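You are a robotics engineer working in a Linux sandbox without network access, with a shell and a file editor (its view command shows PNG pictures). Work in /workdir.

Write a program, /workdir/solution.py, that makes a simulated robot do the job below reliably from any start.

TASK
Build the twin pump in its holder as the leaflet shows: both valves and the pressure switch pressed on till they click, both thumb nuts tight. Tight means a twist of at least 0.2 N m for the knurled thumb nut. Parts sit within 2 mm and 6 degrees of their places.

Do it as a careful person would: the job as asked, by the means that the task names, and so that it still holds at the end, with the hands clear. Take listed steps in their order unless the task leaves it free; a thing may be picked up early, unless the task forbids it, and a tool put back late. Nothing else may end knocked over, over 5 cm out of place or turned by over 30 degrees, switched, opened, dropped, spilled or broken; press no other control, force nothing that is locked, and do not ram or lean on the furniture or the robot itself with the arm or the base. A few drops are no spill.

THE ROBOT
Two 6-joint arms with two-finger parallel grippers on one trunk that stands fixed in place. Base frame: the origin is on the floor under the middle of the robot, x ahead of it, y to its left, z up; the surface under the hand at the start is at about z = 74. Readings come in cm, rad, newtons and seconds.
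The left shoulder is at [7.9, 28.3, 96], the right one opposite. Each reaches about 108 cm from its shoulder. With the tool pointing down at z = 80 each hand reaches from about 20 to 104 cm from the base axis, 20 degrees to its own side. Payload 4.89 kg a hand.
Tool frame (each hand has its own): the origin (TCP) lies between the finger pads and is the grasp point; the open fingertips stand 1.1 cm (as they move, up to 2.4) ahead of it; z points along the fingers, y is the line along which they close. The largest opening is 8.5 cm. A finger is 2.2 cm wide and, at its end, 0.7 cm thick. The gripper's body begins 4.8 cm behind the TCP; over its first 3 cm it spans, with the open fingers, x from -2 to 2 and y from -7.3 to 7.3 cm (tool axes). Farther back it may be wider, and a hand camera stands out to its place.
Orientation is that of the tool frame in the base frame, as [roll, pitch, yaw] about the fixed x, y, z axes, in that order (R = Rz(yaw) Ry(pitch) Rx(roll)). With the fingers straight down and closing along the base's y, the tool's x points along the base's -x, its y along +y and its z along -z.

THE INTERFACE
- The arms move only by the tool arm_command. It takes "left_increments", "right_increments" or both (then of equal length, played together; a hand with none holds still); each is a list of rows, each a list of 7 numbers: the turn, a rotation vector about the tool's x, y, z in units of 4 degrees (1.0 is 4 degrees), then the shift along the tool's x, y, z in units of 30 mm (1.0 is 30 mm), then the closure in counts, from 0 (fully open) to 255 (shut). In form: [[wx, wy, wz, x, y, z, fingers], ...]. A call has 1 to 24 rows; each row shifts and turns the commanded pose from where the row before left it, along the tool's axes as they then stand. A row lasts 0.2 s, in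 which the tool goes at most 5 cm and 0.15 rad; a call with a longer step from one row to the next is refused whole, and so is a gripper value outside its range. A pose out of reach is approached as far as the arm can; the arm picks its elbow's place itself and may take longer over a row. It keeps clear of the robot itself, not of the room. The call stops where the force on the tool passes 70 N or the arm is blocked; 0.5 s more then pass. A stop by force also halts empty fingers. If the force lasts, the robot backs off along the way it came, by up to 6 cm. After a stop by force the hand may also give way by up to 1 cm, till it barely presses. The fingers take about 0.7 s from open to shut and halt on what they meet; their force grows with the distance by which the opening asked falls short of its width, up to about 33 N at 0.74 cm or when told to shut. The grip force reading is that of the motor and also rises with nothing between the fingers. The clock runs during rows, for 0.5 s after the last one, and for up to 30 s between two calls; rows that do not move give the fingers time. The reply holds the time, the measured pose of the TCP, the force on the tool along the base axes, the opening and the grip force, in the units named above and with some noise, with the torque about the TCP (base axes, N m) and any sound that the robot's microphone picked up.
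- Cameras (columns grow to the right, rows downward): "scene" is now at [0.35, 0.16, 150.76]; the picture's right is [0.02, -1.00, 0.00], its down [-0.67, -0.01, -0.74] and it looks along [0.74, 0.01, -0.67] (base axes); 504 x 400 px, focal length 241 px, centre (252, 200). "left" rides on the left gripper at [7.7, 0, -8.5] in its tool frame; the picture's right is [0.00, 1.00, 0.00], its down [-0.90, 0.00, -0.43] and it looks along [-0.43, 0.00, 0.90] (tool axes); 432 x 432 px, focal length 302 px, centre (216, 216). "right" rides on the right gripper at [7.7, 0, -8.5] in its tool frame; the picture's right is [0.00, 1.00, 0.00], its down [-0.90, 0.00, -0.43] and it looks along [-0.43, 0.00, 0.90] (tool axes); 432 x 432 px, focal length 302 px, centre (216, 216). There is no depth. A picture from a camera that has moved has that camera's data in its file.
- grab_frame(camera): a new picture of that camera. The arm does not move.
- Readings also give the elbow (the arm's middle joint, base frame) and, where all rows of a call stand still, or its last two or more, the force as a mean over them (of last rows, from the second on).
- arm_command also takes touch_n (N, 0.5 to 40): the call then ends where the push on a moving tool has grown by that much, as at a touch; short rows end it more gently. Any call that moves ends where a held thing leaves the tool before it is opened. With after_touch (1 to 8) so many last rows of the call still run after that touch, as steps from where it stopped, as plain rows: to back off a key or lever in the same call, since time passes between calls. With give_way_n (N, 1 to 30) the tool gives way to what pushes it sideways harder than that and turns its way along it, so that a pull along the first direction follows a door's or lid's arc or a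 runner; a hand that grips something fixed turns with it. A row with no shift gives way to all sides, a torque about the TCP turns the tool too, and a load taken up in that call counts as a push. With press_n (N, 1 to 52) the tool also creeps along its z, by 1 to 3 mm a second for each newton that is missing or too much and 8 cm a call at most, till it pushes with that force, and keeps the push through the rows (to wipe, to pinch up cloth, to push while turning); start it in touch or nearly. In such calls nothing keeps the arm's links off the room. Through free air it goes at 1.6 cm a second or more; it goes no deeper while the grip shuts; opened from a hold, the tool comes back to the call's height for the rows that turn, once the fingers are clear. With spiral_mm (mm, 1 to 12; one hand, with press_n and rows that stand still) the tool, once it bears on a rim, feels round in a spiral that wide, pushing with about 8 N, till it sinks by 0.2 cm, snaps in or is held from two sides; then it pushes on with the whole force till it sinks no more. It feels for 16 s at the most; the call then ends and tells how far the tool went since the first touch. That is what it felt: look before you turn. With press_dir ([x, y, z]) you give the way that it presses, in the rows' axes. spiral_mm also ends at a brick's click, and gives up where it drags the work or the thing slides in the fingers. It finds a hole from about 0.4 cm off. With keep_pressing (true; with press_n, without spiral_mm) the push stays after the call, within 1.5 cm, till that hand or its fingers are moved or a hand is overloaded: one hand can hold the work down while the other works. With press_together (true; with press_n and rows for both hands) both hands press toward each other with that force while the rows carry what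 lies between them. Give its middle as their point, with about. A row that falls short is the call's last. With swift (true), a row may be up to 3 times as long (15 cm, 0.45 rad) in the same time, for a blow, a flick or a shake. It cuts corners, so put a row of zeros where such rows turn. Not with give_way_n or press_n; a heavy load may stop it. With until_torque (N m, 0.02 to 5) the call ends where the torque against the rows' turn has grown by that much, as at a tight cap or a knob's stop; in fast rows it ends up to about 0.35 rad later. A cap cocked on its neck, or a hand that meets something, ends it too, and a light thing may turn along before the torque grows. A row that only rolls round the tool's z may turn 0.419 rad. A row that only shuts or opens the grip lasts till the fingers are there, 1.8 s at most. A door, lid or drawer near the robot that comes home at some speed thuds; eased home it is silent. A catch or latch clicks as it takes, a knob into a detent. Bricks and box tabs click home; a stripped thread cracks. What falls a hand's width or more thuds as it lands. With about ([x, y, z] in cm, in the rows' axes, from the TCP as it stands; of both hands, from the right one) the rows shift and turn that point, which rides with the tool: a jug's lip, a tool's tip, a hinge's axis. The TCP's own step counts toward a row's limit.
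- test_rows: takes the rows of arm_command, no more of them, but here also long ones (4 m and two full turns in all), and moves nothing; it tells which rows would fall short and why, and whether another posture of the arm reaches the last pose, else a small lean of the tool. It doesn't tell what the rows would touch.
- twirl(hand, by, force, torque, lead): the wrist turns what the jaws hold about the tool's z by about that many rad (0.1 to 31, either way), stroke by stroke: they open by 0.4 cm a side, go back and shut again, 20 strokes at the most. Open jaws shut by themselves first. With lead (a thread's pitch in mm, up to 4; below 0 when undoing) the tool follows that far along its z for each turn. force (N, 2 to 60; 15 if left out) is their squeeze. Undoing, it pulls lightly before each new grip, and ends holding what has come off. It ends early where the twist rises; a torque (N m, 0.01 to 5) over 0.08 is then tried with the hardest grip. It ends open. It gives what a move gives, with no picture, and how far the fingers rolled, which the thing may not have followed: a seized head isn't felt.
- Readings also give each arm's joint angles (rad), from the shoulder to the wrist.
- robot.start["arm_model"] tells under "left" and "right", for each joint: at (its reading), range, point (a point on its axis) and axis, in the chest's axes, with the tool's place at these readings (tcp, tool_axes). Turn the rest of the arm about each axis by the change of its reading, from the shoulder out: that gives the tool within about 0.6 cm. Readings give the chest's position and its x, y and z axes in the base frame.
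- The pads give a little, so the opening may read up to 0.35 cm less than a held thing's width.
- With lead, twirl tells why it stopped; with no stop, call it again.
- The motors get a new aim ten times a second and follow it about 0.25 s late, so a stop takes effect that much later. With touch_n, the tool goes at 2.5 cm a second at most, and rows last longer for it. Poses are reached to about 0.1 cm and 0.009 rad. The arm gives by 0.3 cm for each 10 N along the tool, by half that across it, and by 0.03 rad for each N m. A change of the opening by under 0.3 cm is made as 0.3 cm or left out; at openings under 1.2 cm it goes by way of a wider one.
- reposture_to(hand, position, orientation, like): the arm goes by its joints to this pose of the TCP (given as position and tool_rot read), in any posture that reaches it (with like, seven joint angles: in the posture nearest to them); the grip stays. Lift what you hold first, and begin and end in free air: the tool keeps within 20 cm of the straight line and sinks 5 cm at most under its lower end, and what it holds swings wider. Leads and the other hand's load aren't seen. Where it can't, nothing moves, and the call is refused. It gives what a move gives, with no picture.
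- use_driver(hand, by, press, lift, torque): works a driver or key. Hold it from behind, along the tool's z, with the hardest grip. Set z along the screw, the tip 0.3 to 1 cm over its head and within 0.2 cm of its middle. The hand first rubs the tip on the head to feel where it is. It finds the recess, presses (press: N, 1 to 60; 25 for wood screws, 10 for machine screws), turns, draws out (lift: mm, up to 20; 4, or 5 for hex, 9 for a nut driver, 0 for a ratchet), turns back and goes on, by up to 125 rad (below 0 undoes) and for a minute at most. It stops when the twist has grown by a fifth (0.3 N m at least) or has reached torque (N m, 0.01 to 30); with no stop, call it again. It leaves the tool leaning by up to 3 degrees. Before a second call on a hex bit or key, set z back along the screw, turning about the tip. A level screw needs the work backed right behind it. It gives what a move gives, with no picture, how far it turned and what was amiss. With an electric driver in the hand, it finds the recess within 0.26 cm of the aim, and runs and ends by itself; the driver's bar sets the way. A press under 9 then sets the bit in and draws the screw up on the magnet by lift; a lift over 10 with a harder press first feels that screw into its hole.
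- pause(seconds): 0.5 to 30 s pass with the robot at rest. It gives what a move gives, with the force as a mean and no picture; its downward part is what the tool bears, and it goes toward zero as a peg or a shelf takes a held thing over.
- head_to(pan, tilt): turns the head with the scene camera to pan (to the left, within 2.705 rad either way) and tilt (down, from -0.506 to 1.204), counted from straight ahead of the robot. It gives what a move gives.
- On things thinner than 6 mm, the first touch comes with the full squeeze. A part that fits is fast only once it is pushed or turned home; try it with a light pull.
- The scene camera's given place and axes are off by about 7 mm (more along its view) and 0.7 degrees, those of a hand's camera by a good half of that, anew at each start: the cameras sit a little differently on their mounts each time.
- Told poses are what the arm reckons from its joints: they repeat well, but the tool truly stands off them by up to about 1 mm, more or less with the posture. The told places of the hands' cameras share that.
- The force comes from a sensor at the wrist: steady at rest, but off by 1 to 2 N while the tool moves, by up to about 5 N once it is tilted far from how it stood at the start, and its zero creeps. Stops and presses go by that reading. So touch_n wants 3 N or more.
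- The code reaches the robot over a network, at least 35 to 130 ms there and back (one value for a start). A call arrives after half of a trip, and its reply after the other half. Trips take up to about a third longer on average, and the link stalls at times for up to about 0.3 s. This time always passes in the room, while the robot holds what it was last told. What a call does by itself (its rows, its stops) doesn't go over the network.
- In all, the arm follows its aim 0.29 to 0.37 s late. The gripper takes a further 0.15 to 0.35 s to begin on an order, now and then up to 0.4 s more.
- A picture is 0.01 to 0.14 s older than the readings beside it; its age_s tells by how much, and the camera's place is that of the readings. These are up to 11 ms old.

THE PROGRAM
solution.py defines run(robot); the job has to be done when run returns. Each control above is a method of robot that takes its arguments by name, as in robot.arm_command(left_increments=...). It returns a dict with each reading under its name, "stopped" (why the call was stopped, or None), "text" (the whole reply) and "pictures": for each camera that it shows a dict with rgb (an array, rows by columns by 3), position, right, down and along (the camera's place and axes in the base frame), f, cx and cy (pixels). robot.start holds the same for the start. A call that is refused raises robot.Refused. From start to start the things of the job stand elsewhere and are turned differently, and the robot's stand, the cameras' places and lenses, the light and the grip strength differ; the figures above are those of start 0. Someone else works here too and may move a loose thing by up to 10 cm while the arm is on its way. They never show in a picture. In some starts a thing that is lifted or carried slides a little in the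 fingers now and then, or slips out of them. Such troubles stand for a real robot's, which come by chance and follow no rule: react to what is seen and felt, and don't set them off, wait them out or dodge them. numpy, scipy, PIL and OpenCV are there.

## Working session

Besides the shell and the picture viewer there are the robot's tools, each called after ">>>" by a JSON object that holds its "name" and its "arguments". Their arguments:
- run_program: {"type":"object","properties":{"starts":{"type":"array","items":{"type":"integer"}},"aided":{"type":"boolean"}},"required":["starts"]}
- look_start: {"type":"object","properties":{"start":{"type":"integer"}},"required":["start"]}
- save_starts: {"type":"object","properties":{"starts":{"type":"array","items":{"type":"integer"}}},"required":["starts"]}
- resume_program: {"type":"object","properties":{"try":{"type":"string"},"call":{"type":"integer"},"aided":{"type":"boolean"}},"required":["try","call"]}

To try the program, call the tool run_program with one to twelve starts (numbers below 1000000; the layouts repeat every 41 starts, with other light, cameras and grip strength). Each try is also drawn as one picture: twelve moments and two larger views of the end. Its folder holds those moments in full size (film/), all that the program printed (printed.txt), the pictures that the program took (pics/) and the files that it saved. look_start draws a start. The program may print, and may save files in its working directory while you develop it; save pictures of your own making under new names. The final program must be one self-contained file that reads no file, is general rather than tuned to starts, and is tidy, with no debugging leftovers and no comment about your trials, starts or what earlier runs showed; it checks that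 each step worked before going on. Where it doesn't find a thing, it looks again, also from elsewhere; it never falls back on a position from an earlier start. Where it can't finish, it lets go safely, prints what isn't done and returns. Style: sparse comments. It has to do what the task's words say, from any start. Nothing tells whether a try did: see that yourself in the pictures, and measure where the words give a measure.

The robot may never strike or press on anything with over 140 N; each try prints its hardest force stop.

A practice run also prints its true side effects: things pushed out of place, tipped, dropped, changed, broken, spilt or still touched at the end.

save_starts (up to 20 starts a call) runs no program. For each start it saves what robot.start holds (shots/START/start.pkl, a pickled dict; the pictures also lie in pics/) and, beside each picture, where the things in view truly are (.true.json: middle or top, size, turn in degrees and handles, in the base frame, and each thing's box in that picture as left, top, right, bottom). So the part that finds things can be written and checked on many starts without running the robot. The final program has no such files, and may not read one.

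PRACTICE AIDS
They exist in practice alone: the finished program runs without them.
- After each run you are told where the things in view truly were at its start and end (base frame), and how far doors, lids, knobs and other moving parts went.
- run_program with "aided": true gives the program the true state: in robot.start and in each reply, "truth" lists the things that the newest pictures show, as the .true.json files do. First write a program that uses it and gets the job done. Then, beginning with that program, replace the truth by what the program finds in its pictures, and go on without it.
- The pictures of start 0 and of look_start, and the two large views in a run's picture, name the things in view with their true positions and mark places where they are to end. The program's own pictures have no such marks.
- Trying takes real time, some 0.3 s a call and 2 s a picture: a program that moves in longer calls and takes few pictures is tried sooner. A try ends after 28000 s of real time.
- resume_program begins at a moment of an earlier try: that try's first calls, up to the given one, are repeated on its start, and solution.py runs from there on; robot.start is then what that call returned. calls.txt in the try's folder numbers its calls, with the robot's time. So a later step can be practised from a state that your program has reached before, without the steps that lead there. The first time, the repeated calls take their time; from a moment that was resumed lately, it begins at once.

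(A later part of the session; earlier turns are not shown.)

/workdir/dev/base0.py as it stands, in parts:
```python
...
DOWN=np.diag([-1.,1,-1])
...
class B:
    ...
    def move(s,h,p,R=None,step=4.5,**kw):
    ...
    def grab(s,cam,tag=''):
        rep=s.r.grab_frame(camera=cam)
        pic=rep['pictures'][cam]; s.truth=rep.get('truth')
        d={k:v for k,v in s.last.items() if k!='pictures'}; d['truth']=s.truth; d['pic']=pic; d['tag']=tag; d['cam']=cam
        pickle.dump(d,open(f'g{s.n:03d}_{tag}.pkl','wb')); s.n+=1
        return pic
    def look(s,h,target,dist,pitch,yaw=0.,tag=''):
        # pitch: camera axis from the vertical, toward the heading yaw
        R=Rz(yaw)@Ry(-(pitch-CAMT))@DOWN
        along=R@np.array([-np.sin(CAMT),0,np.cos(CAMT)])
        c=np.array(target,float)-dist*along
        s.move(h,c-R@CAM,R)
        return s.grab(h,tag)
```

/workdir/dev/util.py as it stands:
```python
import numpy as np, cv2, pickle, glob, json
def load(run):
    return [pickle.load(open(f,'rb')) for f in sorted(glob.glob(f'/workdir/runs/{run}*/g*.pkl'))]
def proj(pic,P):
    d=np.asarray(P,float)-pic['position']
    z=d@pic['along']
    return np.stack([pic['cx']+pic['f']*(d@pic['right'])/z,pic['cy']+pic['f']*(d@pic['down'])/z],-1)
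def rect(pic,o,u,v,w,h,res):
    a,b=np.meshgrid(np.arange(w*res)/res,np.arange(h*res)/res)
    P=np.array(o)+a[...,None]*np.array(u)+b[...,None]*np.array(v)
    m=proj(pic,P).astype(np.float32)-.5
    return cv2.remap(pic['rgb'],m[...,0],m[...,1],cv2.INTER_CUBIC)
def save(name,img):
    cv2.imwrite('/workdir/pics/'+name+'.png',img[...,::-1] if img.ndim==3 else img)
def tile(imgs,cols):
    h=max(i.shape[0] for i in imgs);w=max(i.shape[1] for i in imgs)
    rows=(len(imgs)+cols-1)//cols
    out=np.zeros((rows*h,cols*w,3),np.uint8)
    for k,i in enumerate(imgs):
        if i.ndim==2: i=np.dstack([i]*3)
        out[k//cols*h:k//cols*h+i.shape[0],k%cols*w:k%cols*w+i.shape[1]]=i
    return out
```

View /workdir/pics/t.png

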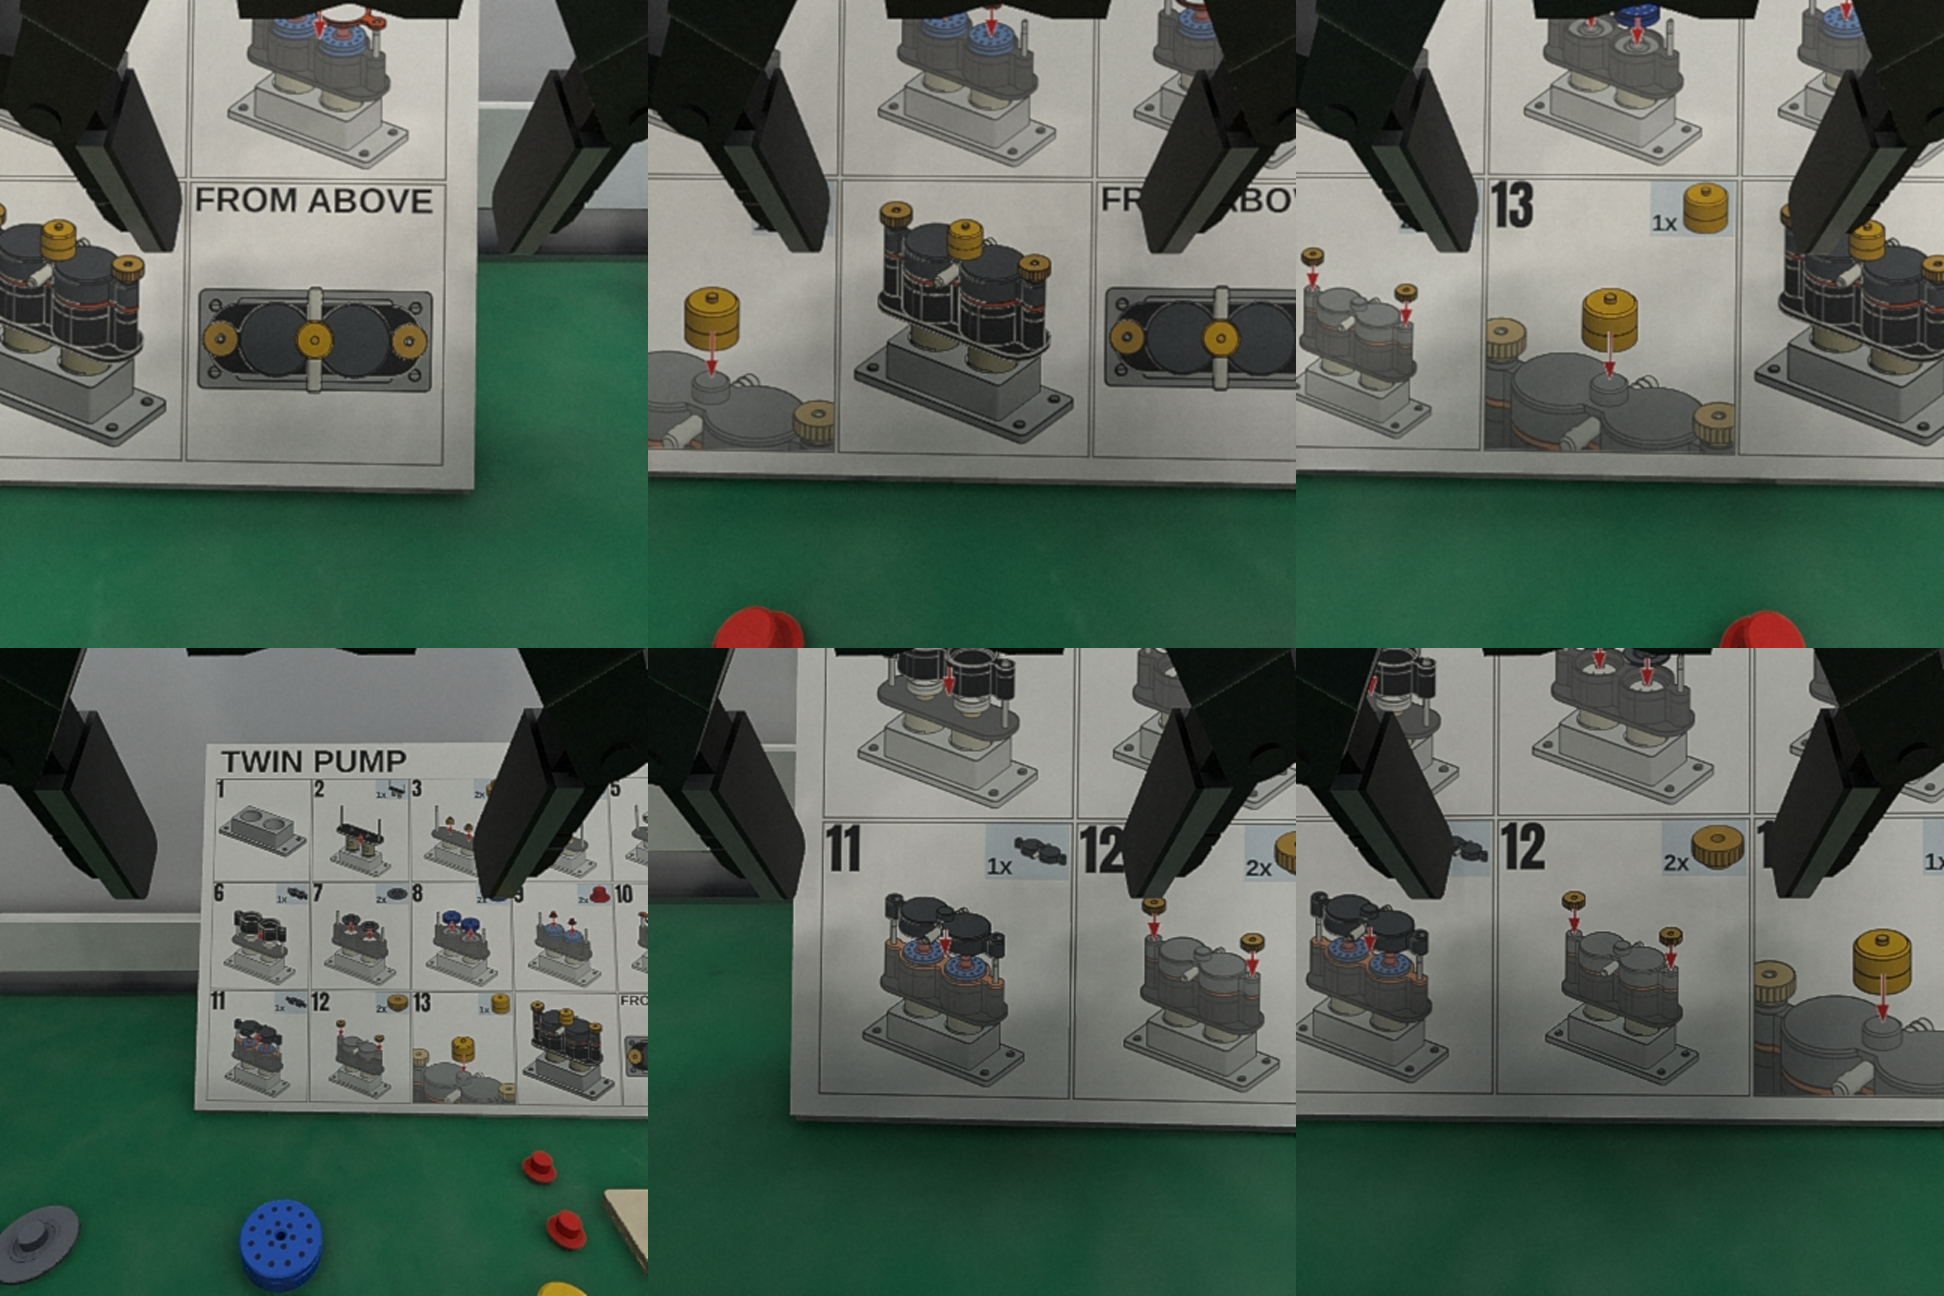

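View /workdir/pics/t2.png

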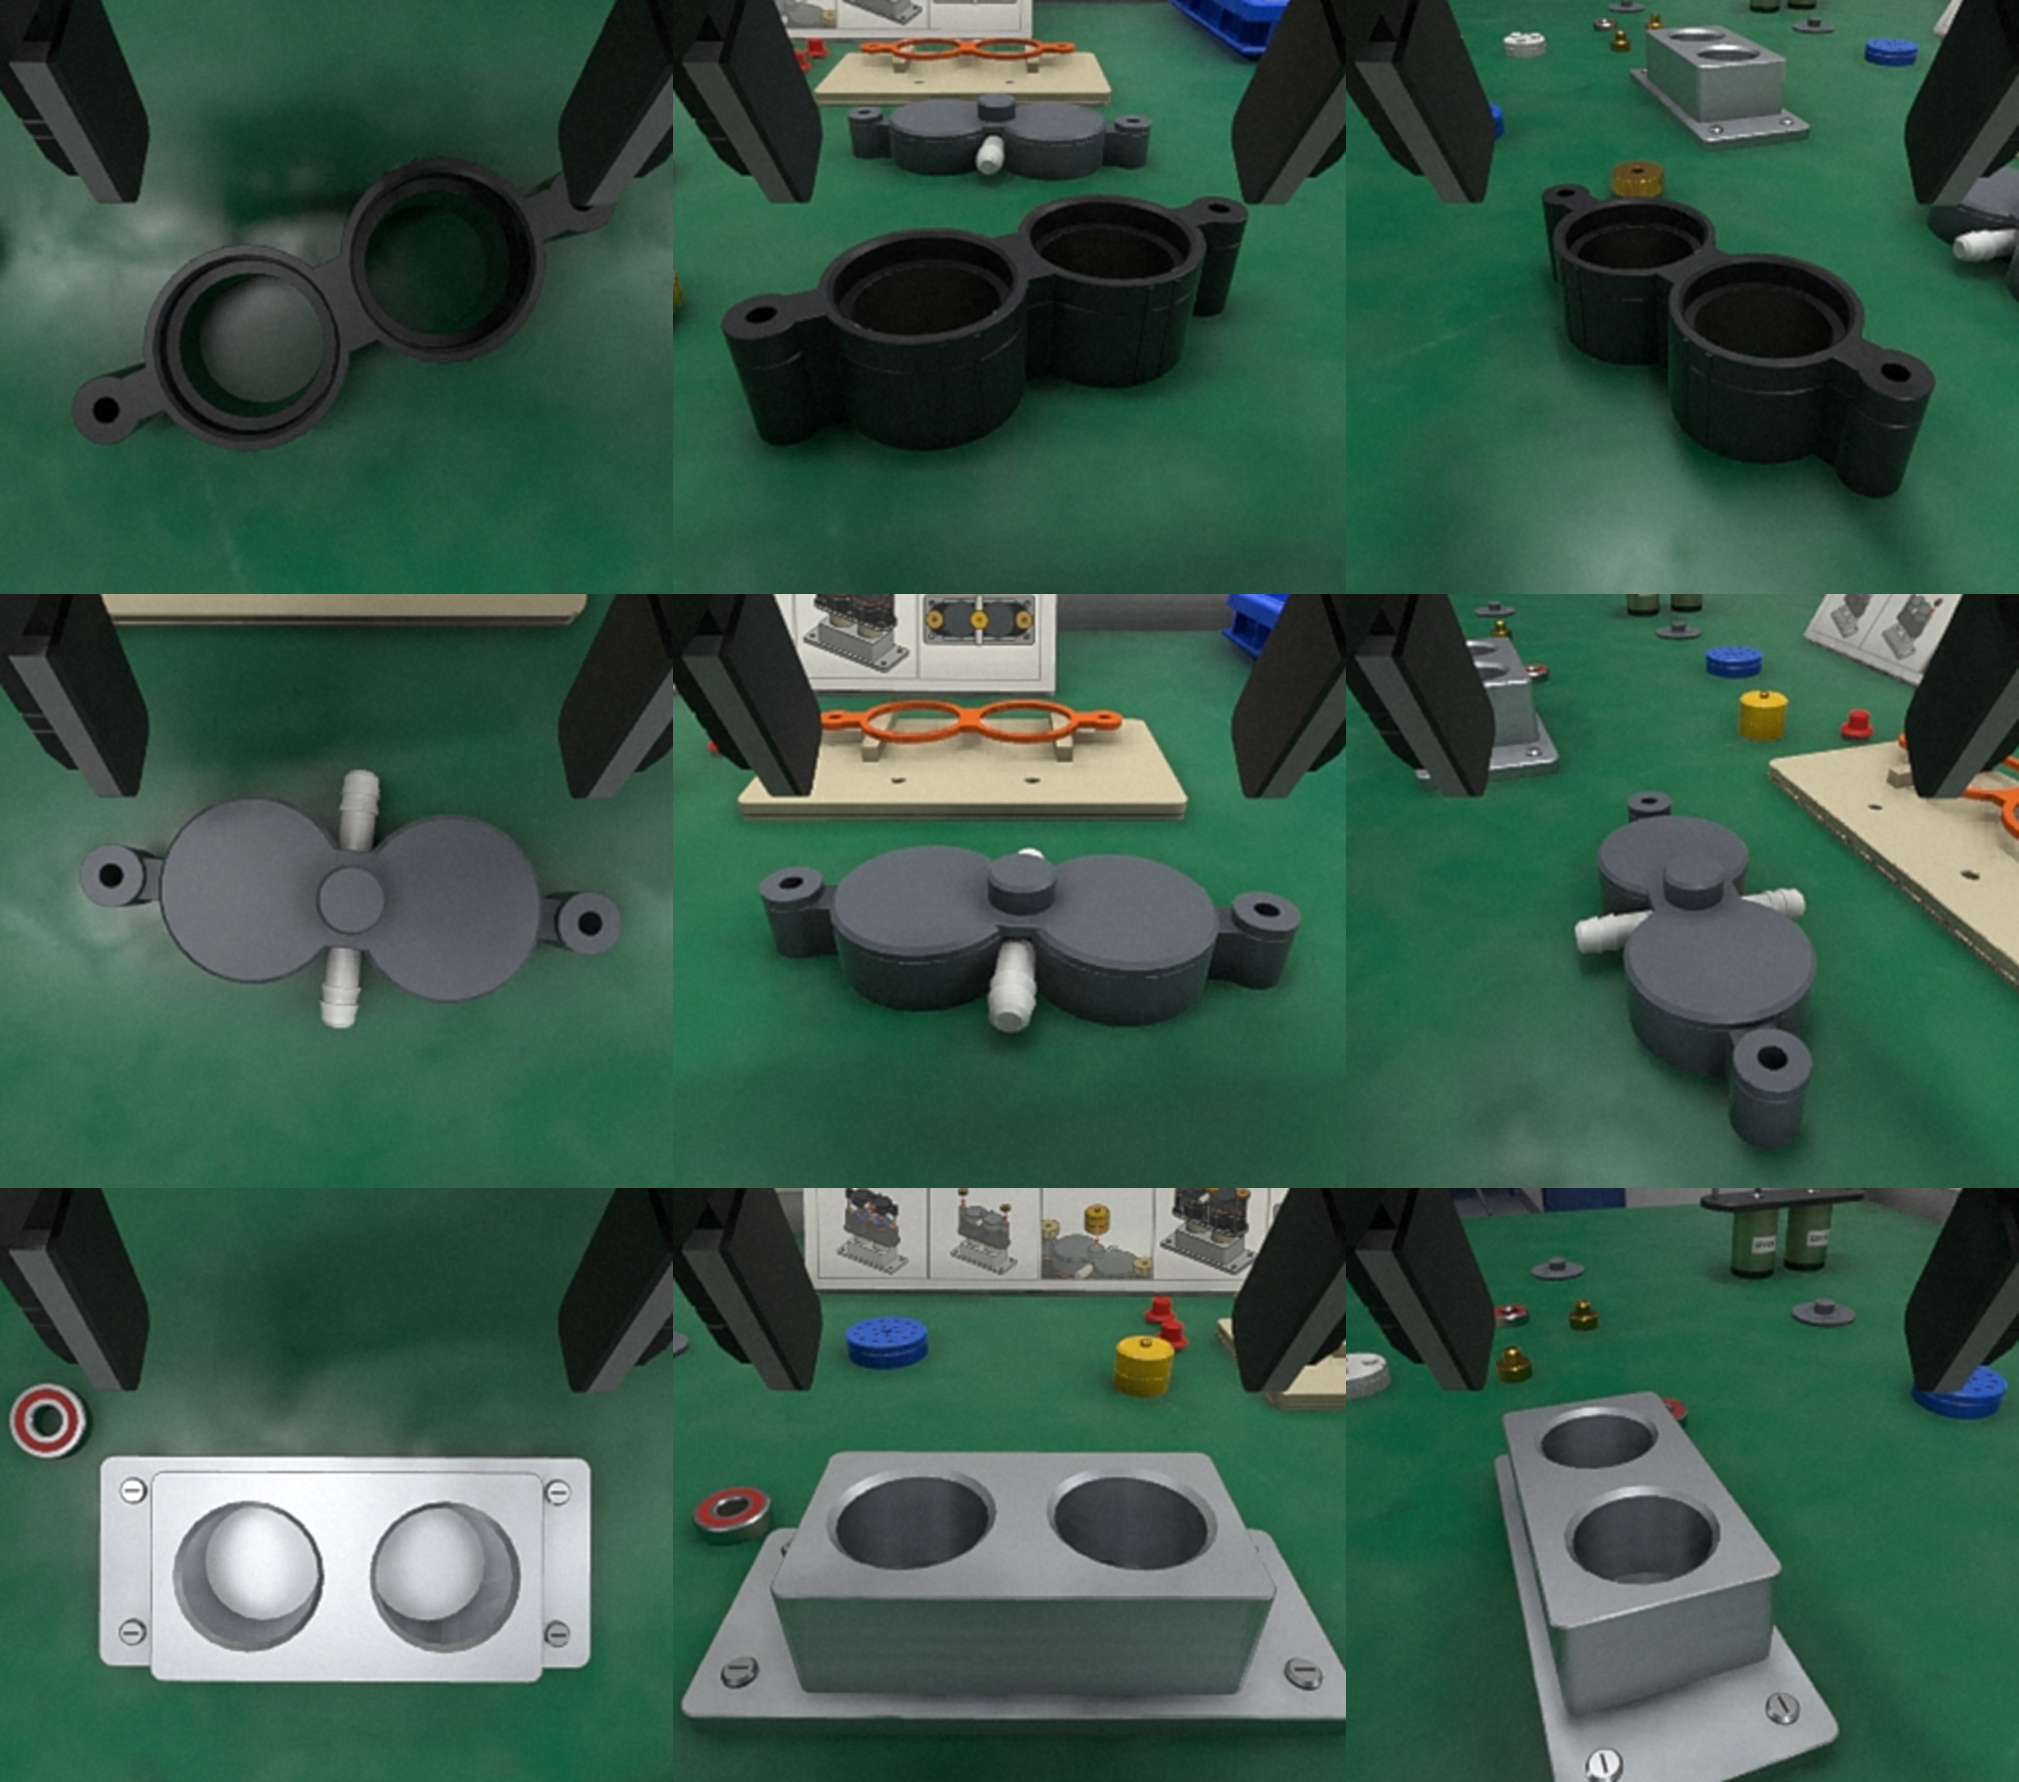

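View /workdir/pics/t3.png

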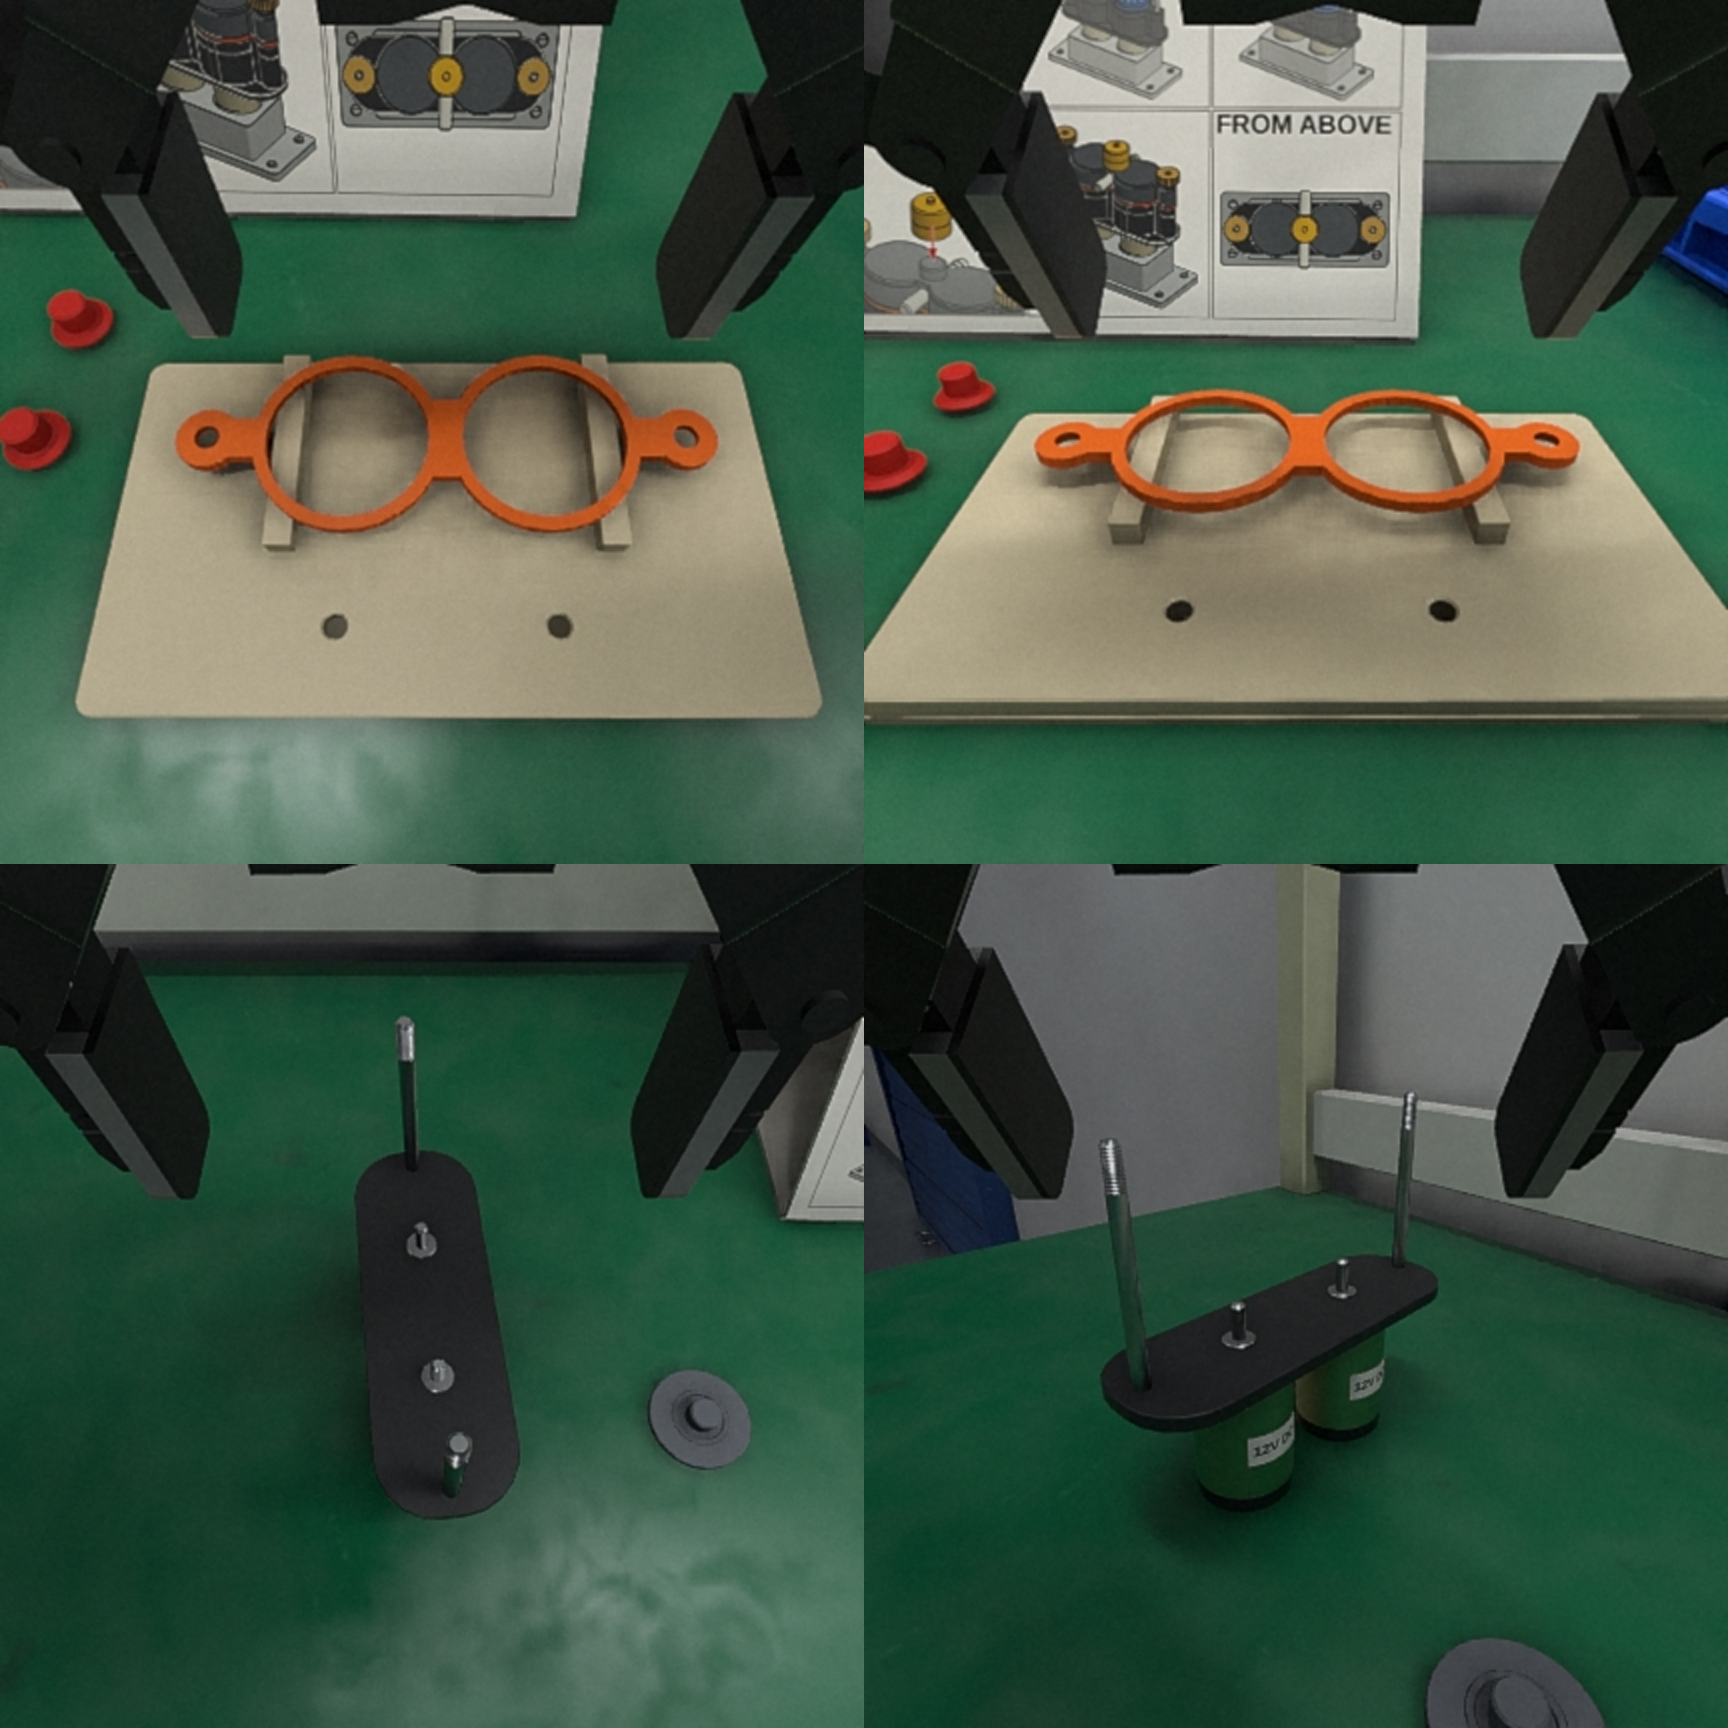

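```bash
cd /workdir/dev; python3 -c "
from util import *
L=load('006')
P={'valve':[91.1,-9.1,74.8],'switch':[85.9,-6.5,75.3],'nut':[60.6,-12.9,74.7],'vplate':[52.9,-.9,74.7],'wobble':[52.3,23.3,74.8],'hub':[68,18.5,74.8],'bearing':[68.8,28,74.4],'dia':[74.2,39.3,74.6]}
o=[]
for d in L:
    if d['tag'] in P:
        p=d['pic']; c=np.array(P[d['tag']]); a=c-p['position'];a/=np.linalg.norm(a)
        u=-p['right'];u=u-a*(u@a);u/=np.linalg.norm(u);v=np.cross(a,u)
        im=rect(p,c-3*u-3*v,u,v,6,6,66)
        im=(255*(im/255.)**.75).astype(np.uint8)
        o.append(im)
save('t',tile(o,4))
"
```

```text
(no output)
```

View /workdir/pics/t.png

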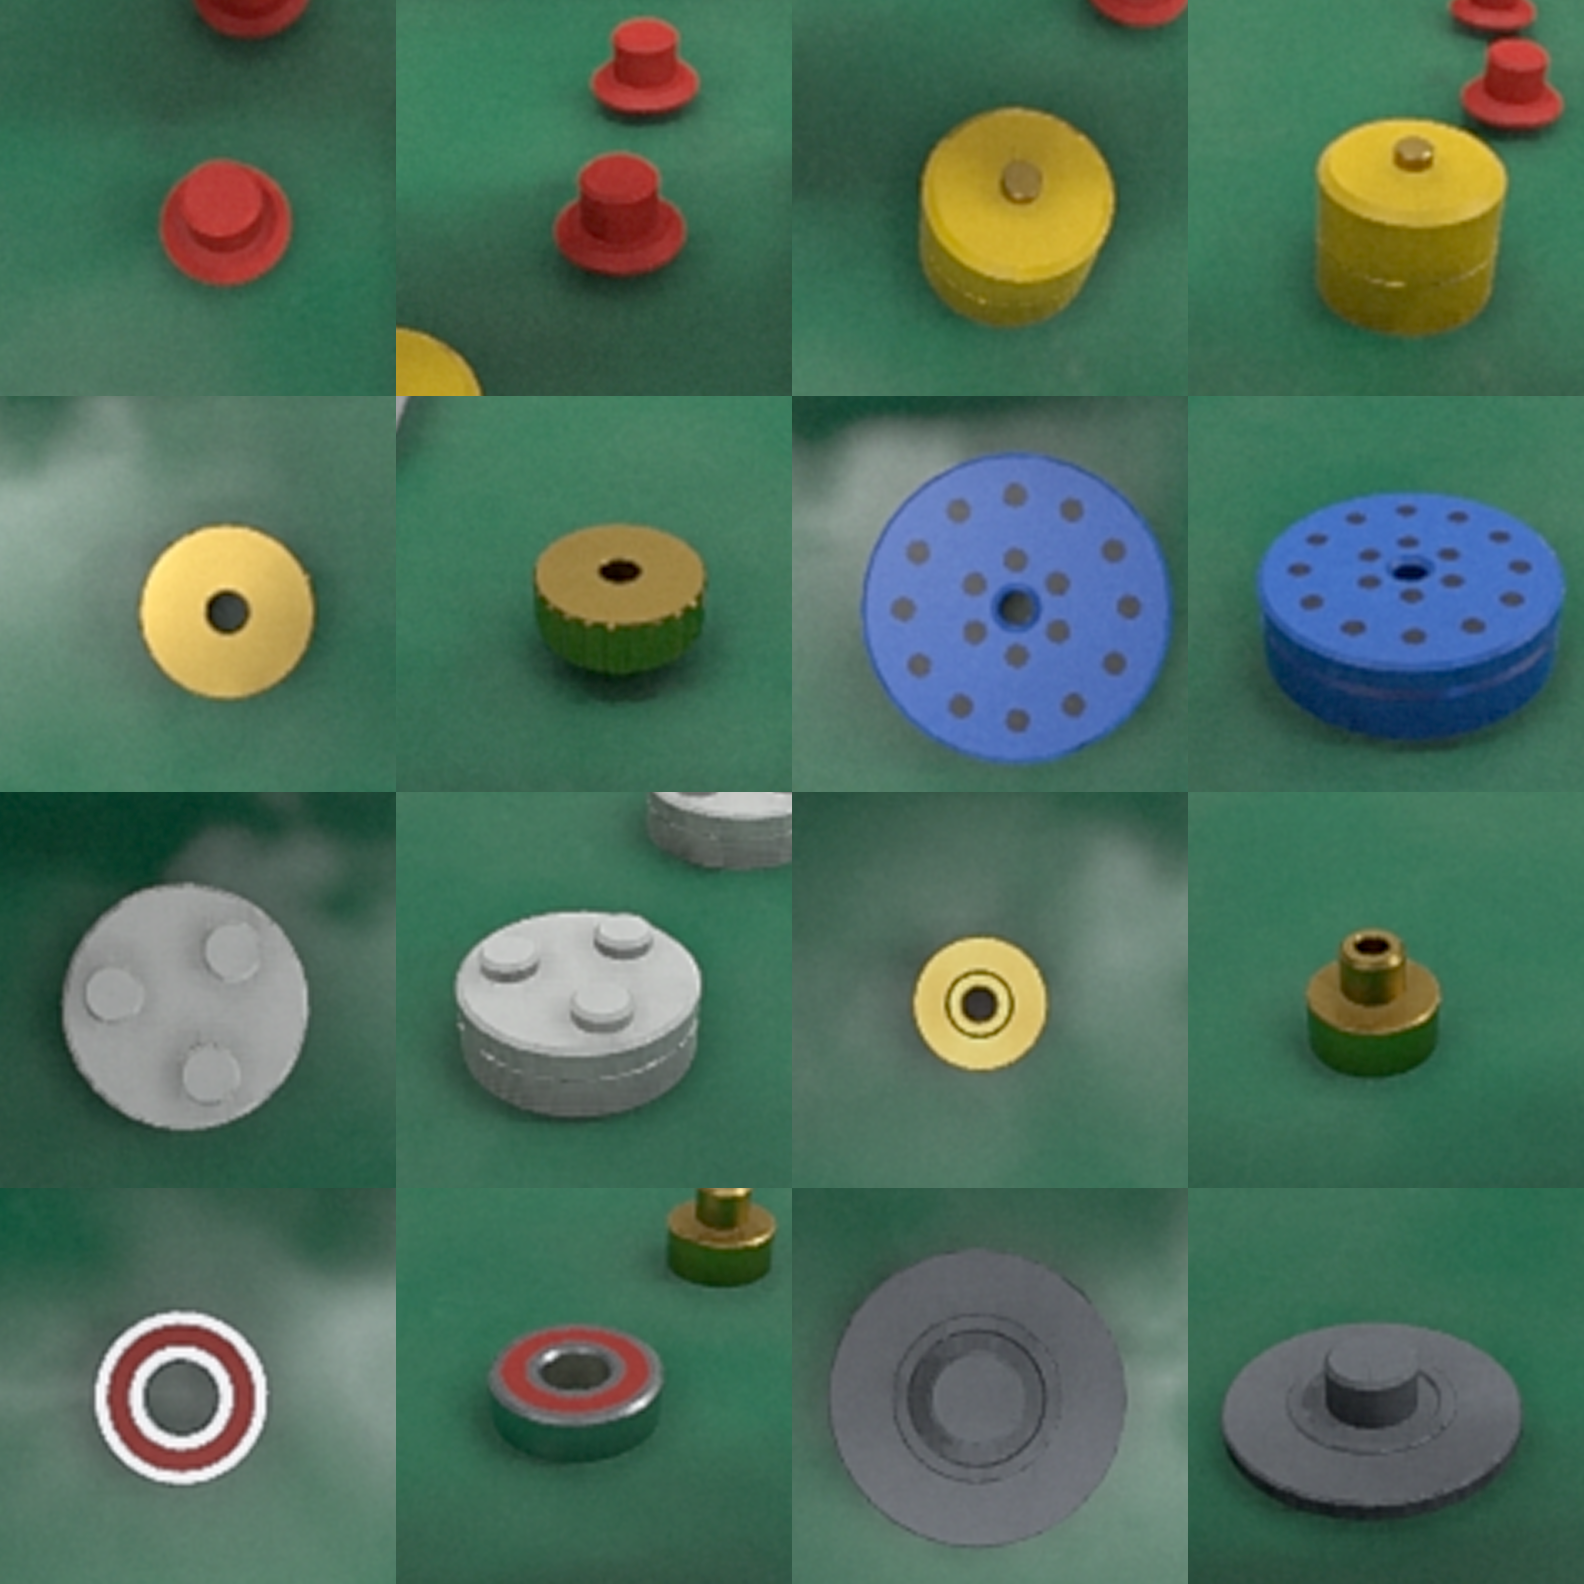

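```bash
cd /workdir/dev; python3 -c "
from util import *
o=[]
for s in range(30):
    d=pickle.load(open(f'/workdir/shots/{s}/start.pkl','rb'))
    im=rect(d['pictures']['scene'],[112,60,74],[0,-1,0],[-1,0,0],125,72,3.2).copy()
    cv2.putText(im,str(s),(3,220),0,.6,(255,255,0),2)
    o.append(im)
    print(s,d['chest position'],[round(d['pictures'][c]['f']) for c in ('scene','left','right')],d['pictures']['left']['rgb'].shape,d['arm_model']['left']['point'][0],end=' | ')
save('t',tile(o,5))
"
```

```text
0 [-0.0, 0.02, 96.01] [241, 302, 302] (432, 432, 3) [6.0, 42.0, 0.0] | 1 [0.01, 0.01, 96.01] [234, 302, 302] (432, 432, 3) [6.0, 42.0, 0.0] | 2 [-0.03, -0.02, 95.99] [208, 302, 302] (432, 432, 3) [6.0, 42.0, 0.0] | 3 [0.01, 0.01, 95.99] [206, 302, 302] (432, 432, 3) [6.0, 42.0, 0.0] | 4 [0.02, 0.03, 96.0] [212, 302, 302] (432, 432, 3) [6.0, 42.0, 0.0] | 5 [-0.01, -0.01, 96.01] [218, 302, 302] (432, 432, 3) [6.0, 42.0, 0.0] | 6 [-0.01, 0.01, 96.01] [242, 302, 302] (432, 432, 3) [6.0, 42.0, 0.0] | 7 [-0.0, -0.01, 95.99] [228, 302, 302] (432, 432, 3) [6.0, 42.0, 0.0] | 8 [-0.0, 0.02, 96.01] [191, 302, 302] (432, 432, 3) [6.0, 42.0, 0.0] | 9 [-0.0, 0.0, 96.01] [211, 302, 302] (432, 432, 3) [6.0, 42.0, 0.0] | 10 [-0.01, 0.0, 96.0] [196, 302, 302] (432, 432, 3) [6.0, 42.0, 0.0] | 11 [-0.01, -0.01, 96.02] [193, 302, 302] (432, 432, 3) [6.0, 42.0, 0.0] | 12 [-0.03, -0.02, 95.99] [228, 302, 302] (432, 432, 3) [6.0, 42.0, 0.0] | 13 [0.01, -0.0, 96.0] [246, 302, 302] (432, 432, 3) [6.0, 42.0, 0.0] | 14 [0.0, -0.0, 96.0] [251, 302, 302] (432, 432, 3) [6.0, 42.0, 0.0] | 15 [-0.02, -0.0, 96.0] [243, 302, 302] (432, 432, 3) [6.0, 42.0, 0.0] | 16 [0.0, 0.0, 96.01] [208, 302, 302] (432, 432, 3) [6.0, 42.0, 0.0] | 17 [-0.01, -0.0, 95.99] [220, 302, 302] (432, 432, 3) [6.0, 42.0, 0.0] |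 18 [0.01, -0.0, 96.0] [256, 302, 302] (432, 432, 3) [6.0, 42.0, 0.0] | 19 [0.02, 0.02, 96.0] [233, 302, 302] (432, 432, 3) [6.0, 42.0, 0.0] | 20 [-0.01, 0.01, 96.0] [221, 302, 302] (432, 432, 3) [6.0, 42.0, 0.0] | 21 [0.01, -0.0, 95.99] [195, 302, 302] (432, 432, 3) [6.0, 42.0, 0.0] | 22 [0.0, -0.01, 96.01] [257, 302, 302] (432, 432, 3) [6.0, 42.0, 0.0] | 23 [-0.01, 0.02, 96.01] [247, 302, 302] (432, 432, 3) [6.0, 42.0, 0.0] | 24 [-0.01, -0.01, 96.0] [207, 302, 302] (432, 432, 3) [6.0, 42.0, 0.0] | 25 [-0.01, -0.01, 95.99] [195, 302, 302] (432, 432, 3) [6.0, 42.0, 0.0] | 26 [0.0, 0.01, 96.0] [192, 302, 302] (432, 432, 3) [6.0, 42.0, 0.0] | 27 [-0.01, 0.0, 96.0] [207, 302, 302] (432, 432, 3) [6.0, 42.0, 0.0] | 28 [-0.01, -0.01, 96.0] [204, 302, 302] (432, 432, 3) [6.0, 42.0, 0.0] | 29 [-0.0, -0.01, 96.01] [216, 302, 302] (432, 432, 3) [6.0, 42.0, 0.0] | 
```

View /workdir/pics/t.png

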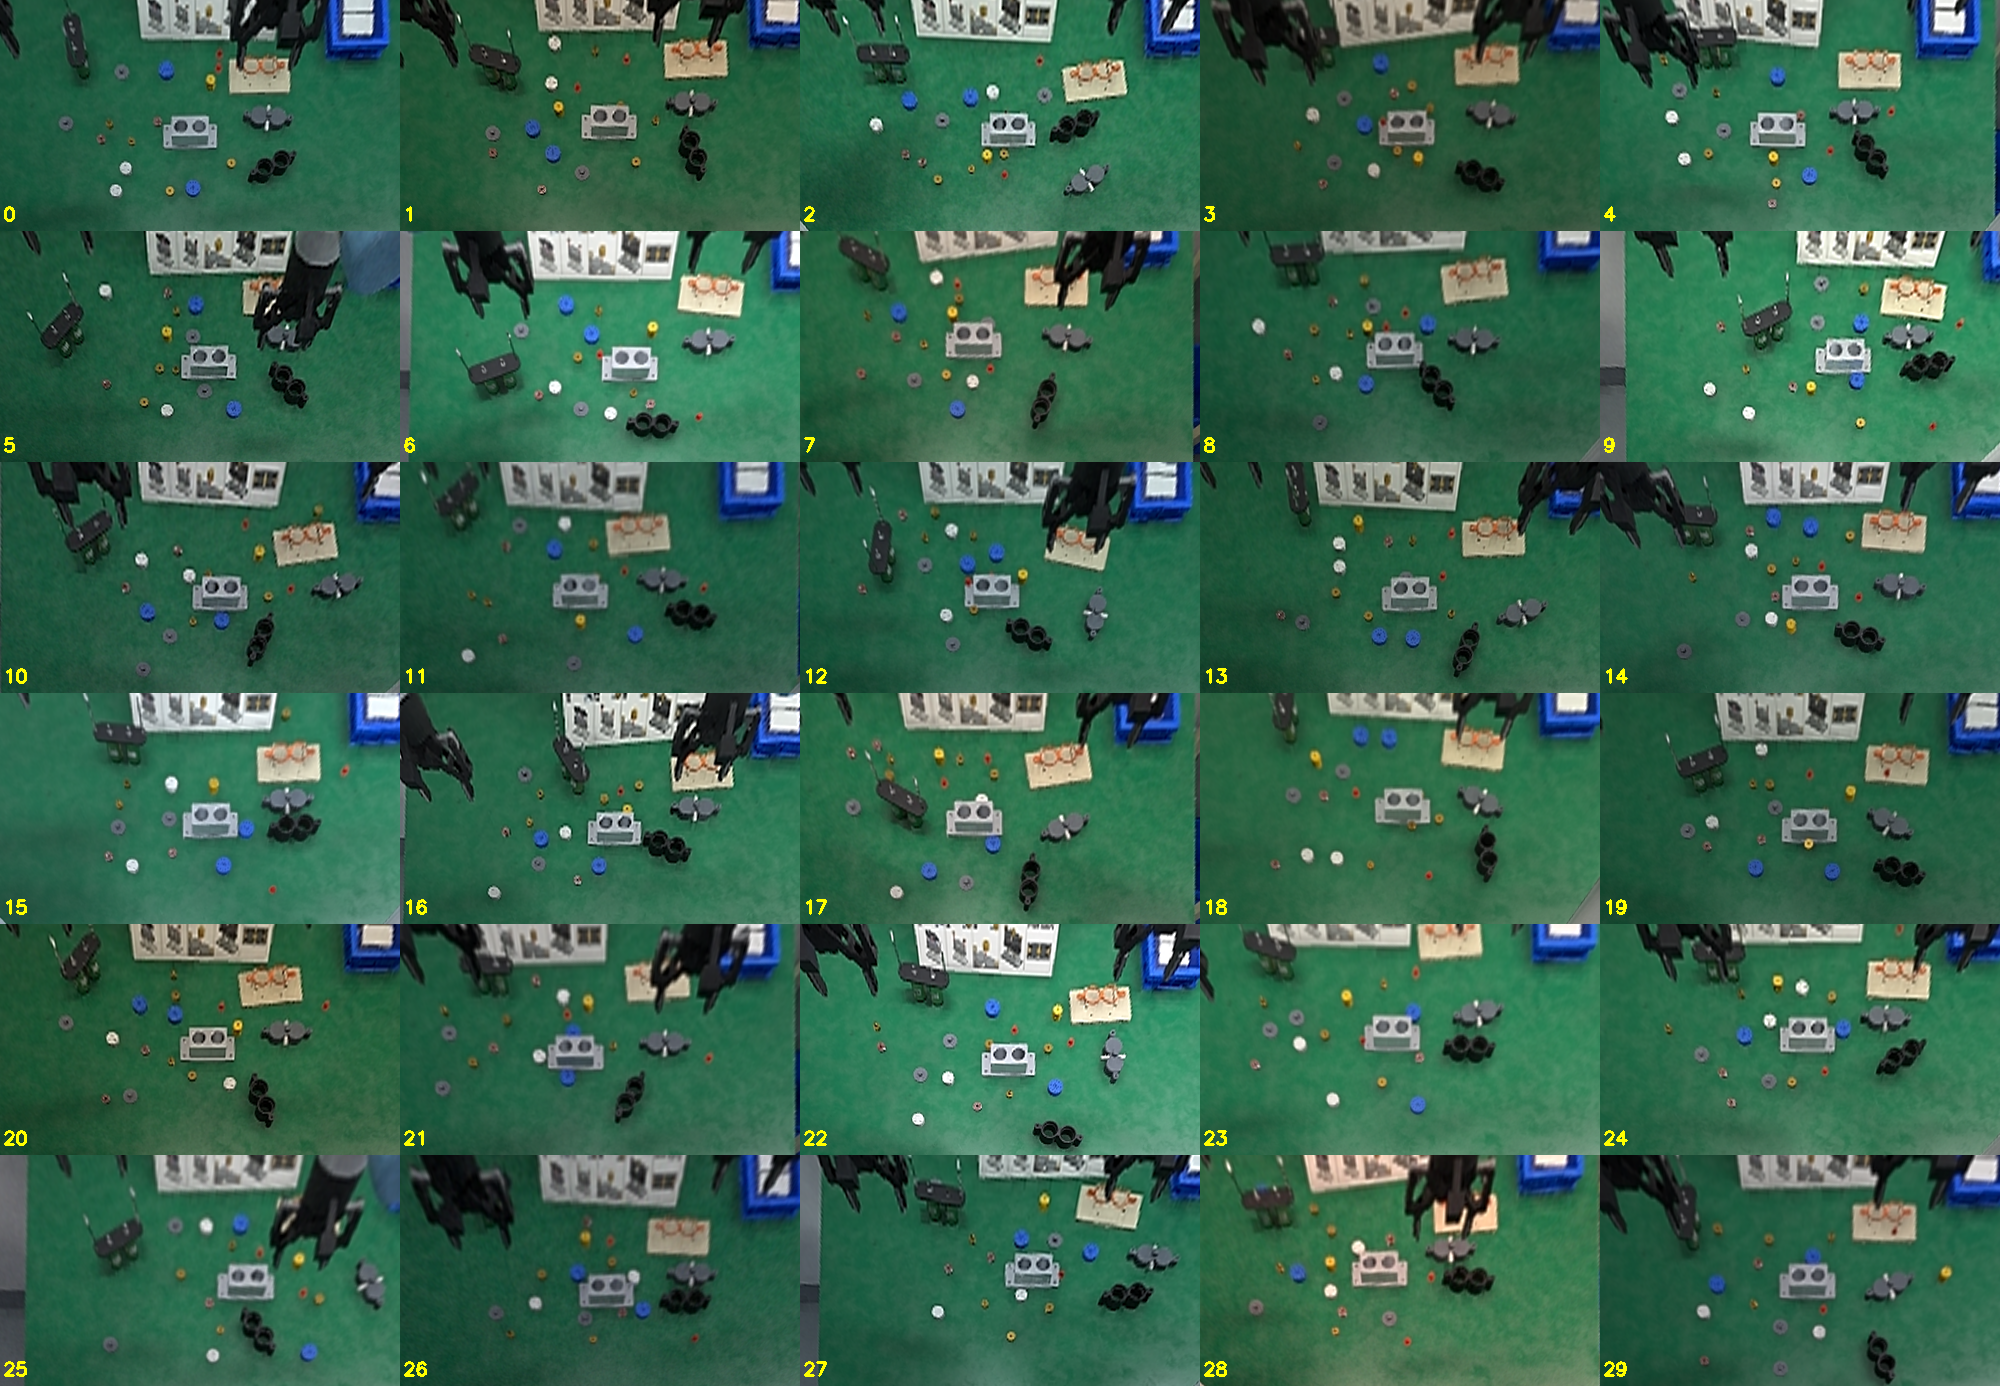

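```bash
cd /workdir
cat dev/base0.py > solution.py; cat >> solution.py <<'E'
def run(robot):
    b=B(robot)
    r=np.radians
    h='right'
    t0=time.time()
    def cmd(rows,**kw):
        b.last=robot.arm_command(right_increments=rows,**kw); return b.last
    def st(tag):
        l=b.last; print(tag,l['clock'],l['right_position'],l['right_tool_rot'],l['right_wrist_force'],l['right_grip_width'],l['right_gripper_force'],l['stopped'])
    b.move(h,[48,-15,82],DOWN); st('a')
    for i in range(3):
        cmd([[0]*7]); st('zero')
    for i in range(2):
        b.last=robot.pause(seconds=1); st('pause')
    for i in range(5):
        b.move(h,[48,-15,82],DOWN)
    for i in range(6):
        cmd([[0,0,0,0.01,0,0,0]]); st('x.03')
    for i in range(6):
        cmd([[0,0,0,0,0,0.1,0]]); st('z.3')
    for g in (0,40,80,120,160,200,230,255):
        b.g[h]=g
        b.move(h,[48,-15,77.5],DOWN)
        cmd([[0]*6+[g]]); st(f'g{g}')
        if g in (0,120,200,255): b.grab(h,f'grip{g}')
        cmd([[0,0,0,0,0,0.04,g]]*24,touch_n=3); st('touch')
        b.last=robot.pause(seconds=.5); st('pause')
    print(b.last['text'])
    b.g[h]=0
    b.move(h,[55,-15,90],DOWN)
    print('real',time.time()-t0)
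    for yaw,pitch,d in ((0,0,20),(90,0,20),(-90,0,20),(170,0,20),(170,35,18),(90,35,18),(0,35,18),(-90,35,18),(0,25,30),(90,25.5,17),(-90,25.5,17)):
        b.look(h,[71,0,79],d,r(pitch),r(yaw),'holder') if abs(yaw)!=170 or pitch else (b.look(h,[71,0,79],d,0,r(40),'holder'),b.look(h,[71,0,79],d,0,r(yaw),'holder'))
    print('real',time.time()-t0)
E
sed -i 's/((0,0,20),(90,0,20),(-90,0,20)/((90,0,20),(0,0,20),(-80,0,20)/; s/(0,25,30),(90,25.5,17),(-90,25.5,17)/(-90,25.5,17),(0,25,30),(90,25.5,17)/' solution.py
```

```text
(no output)
```

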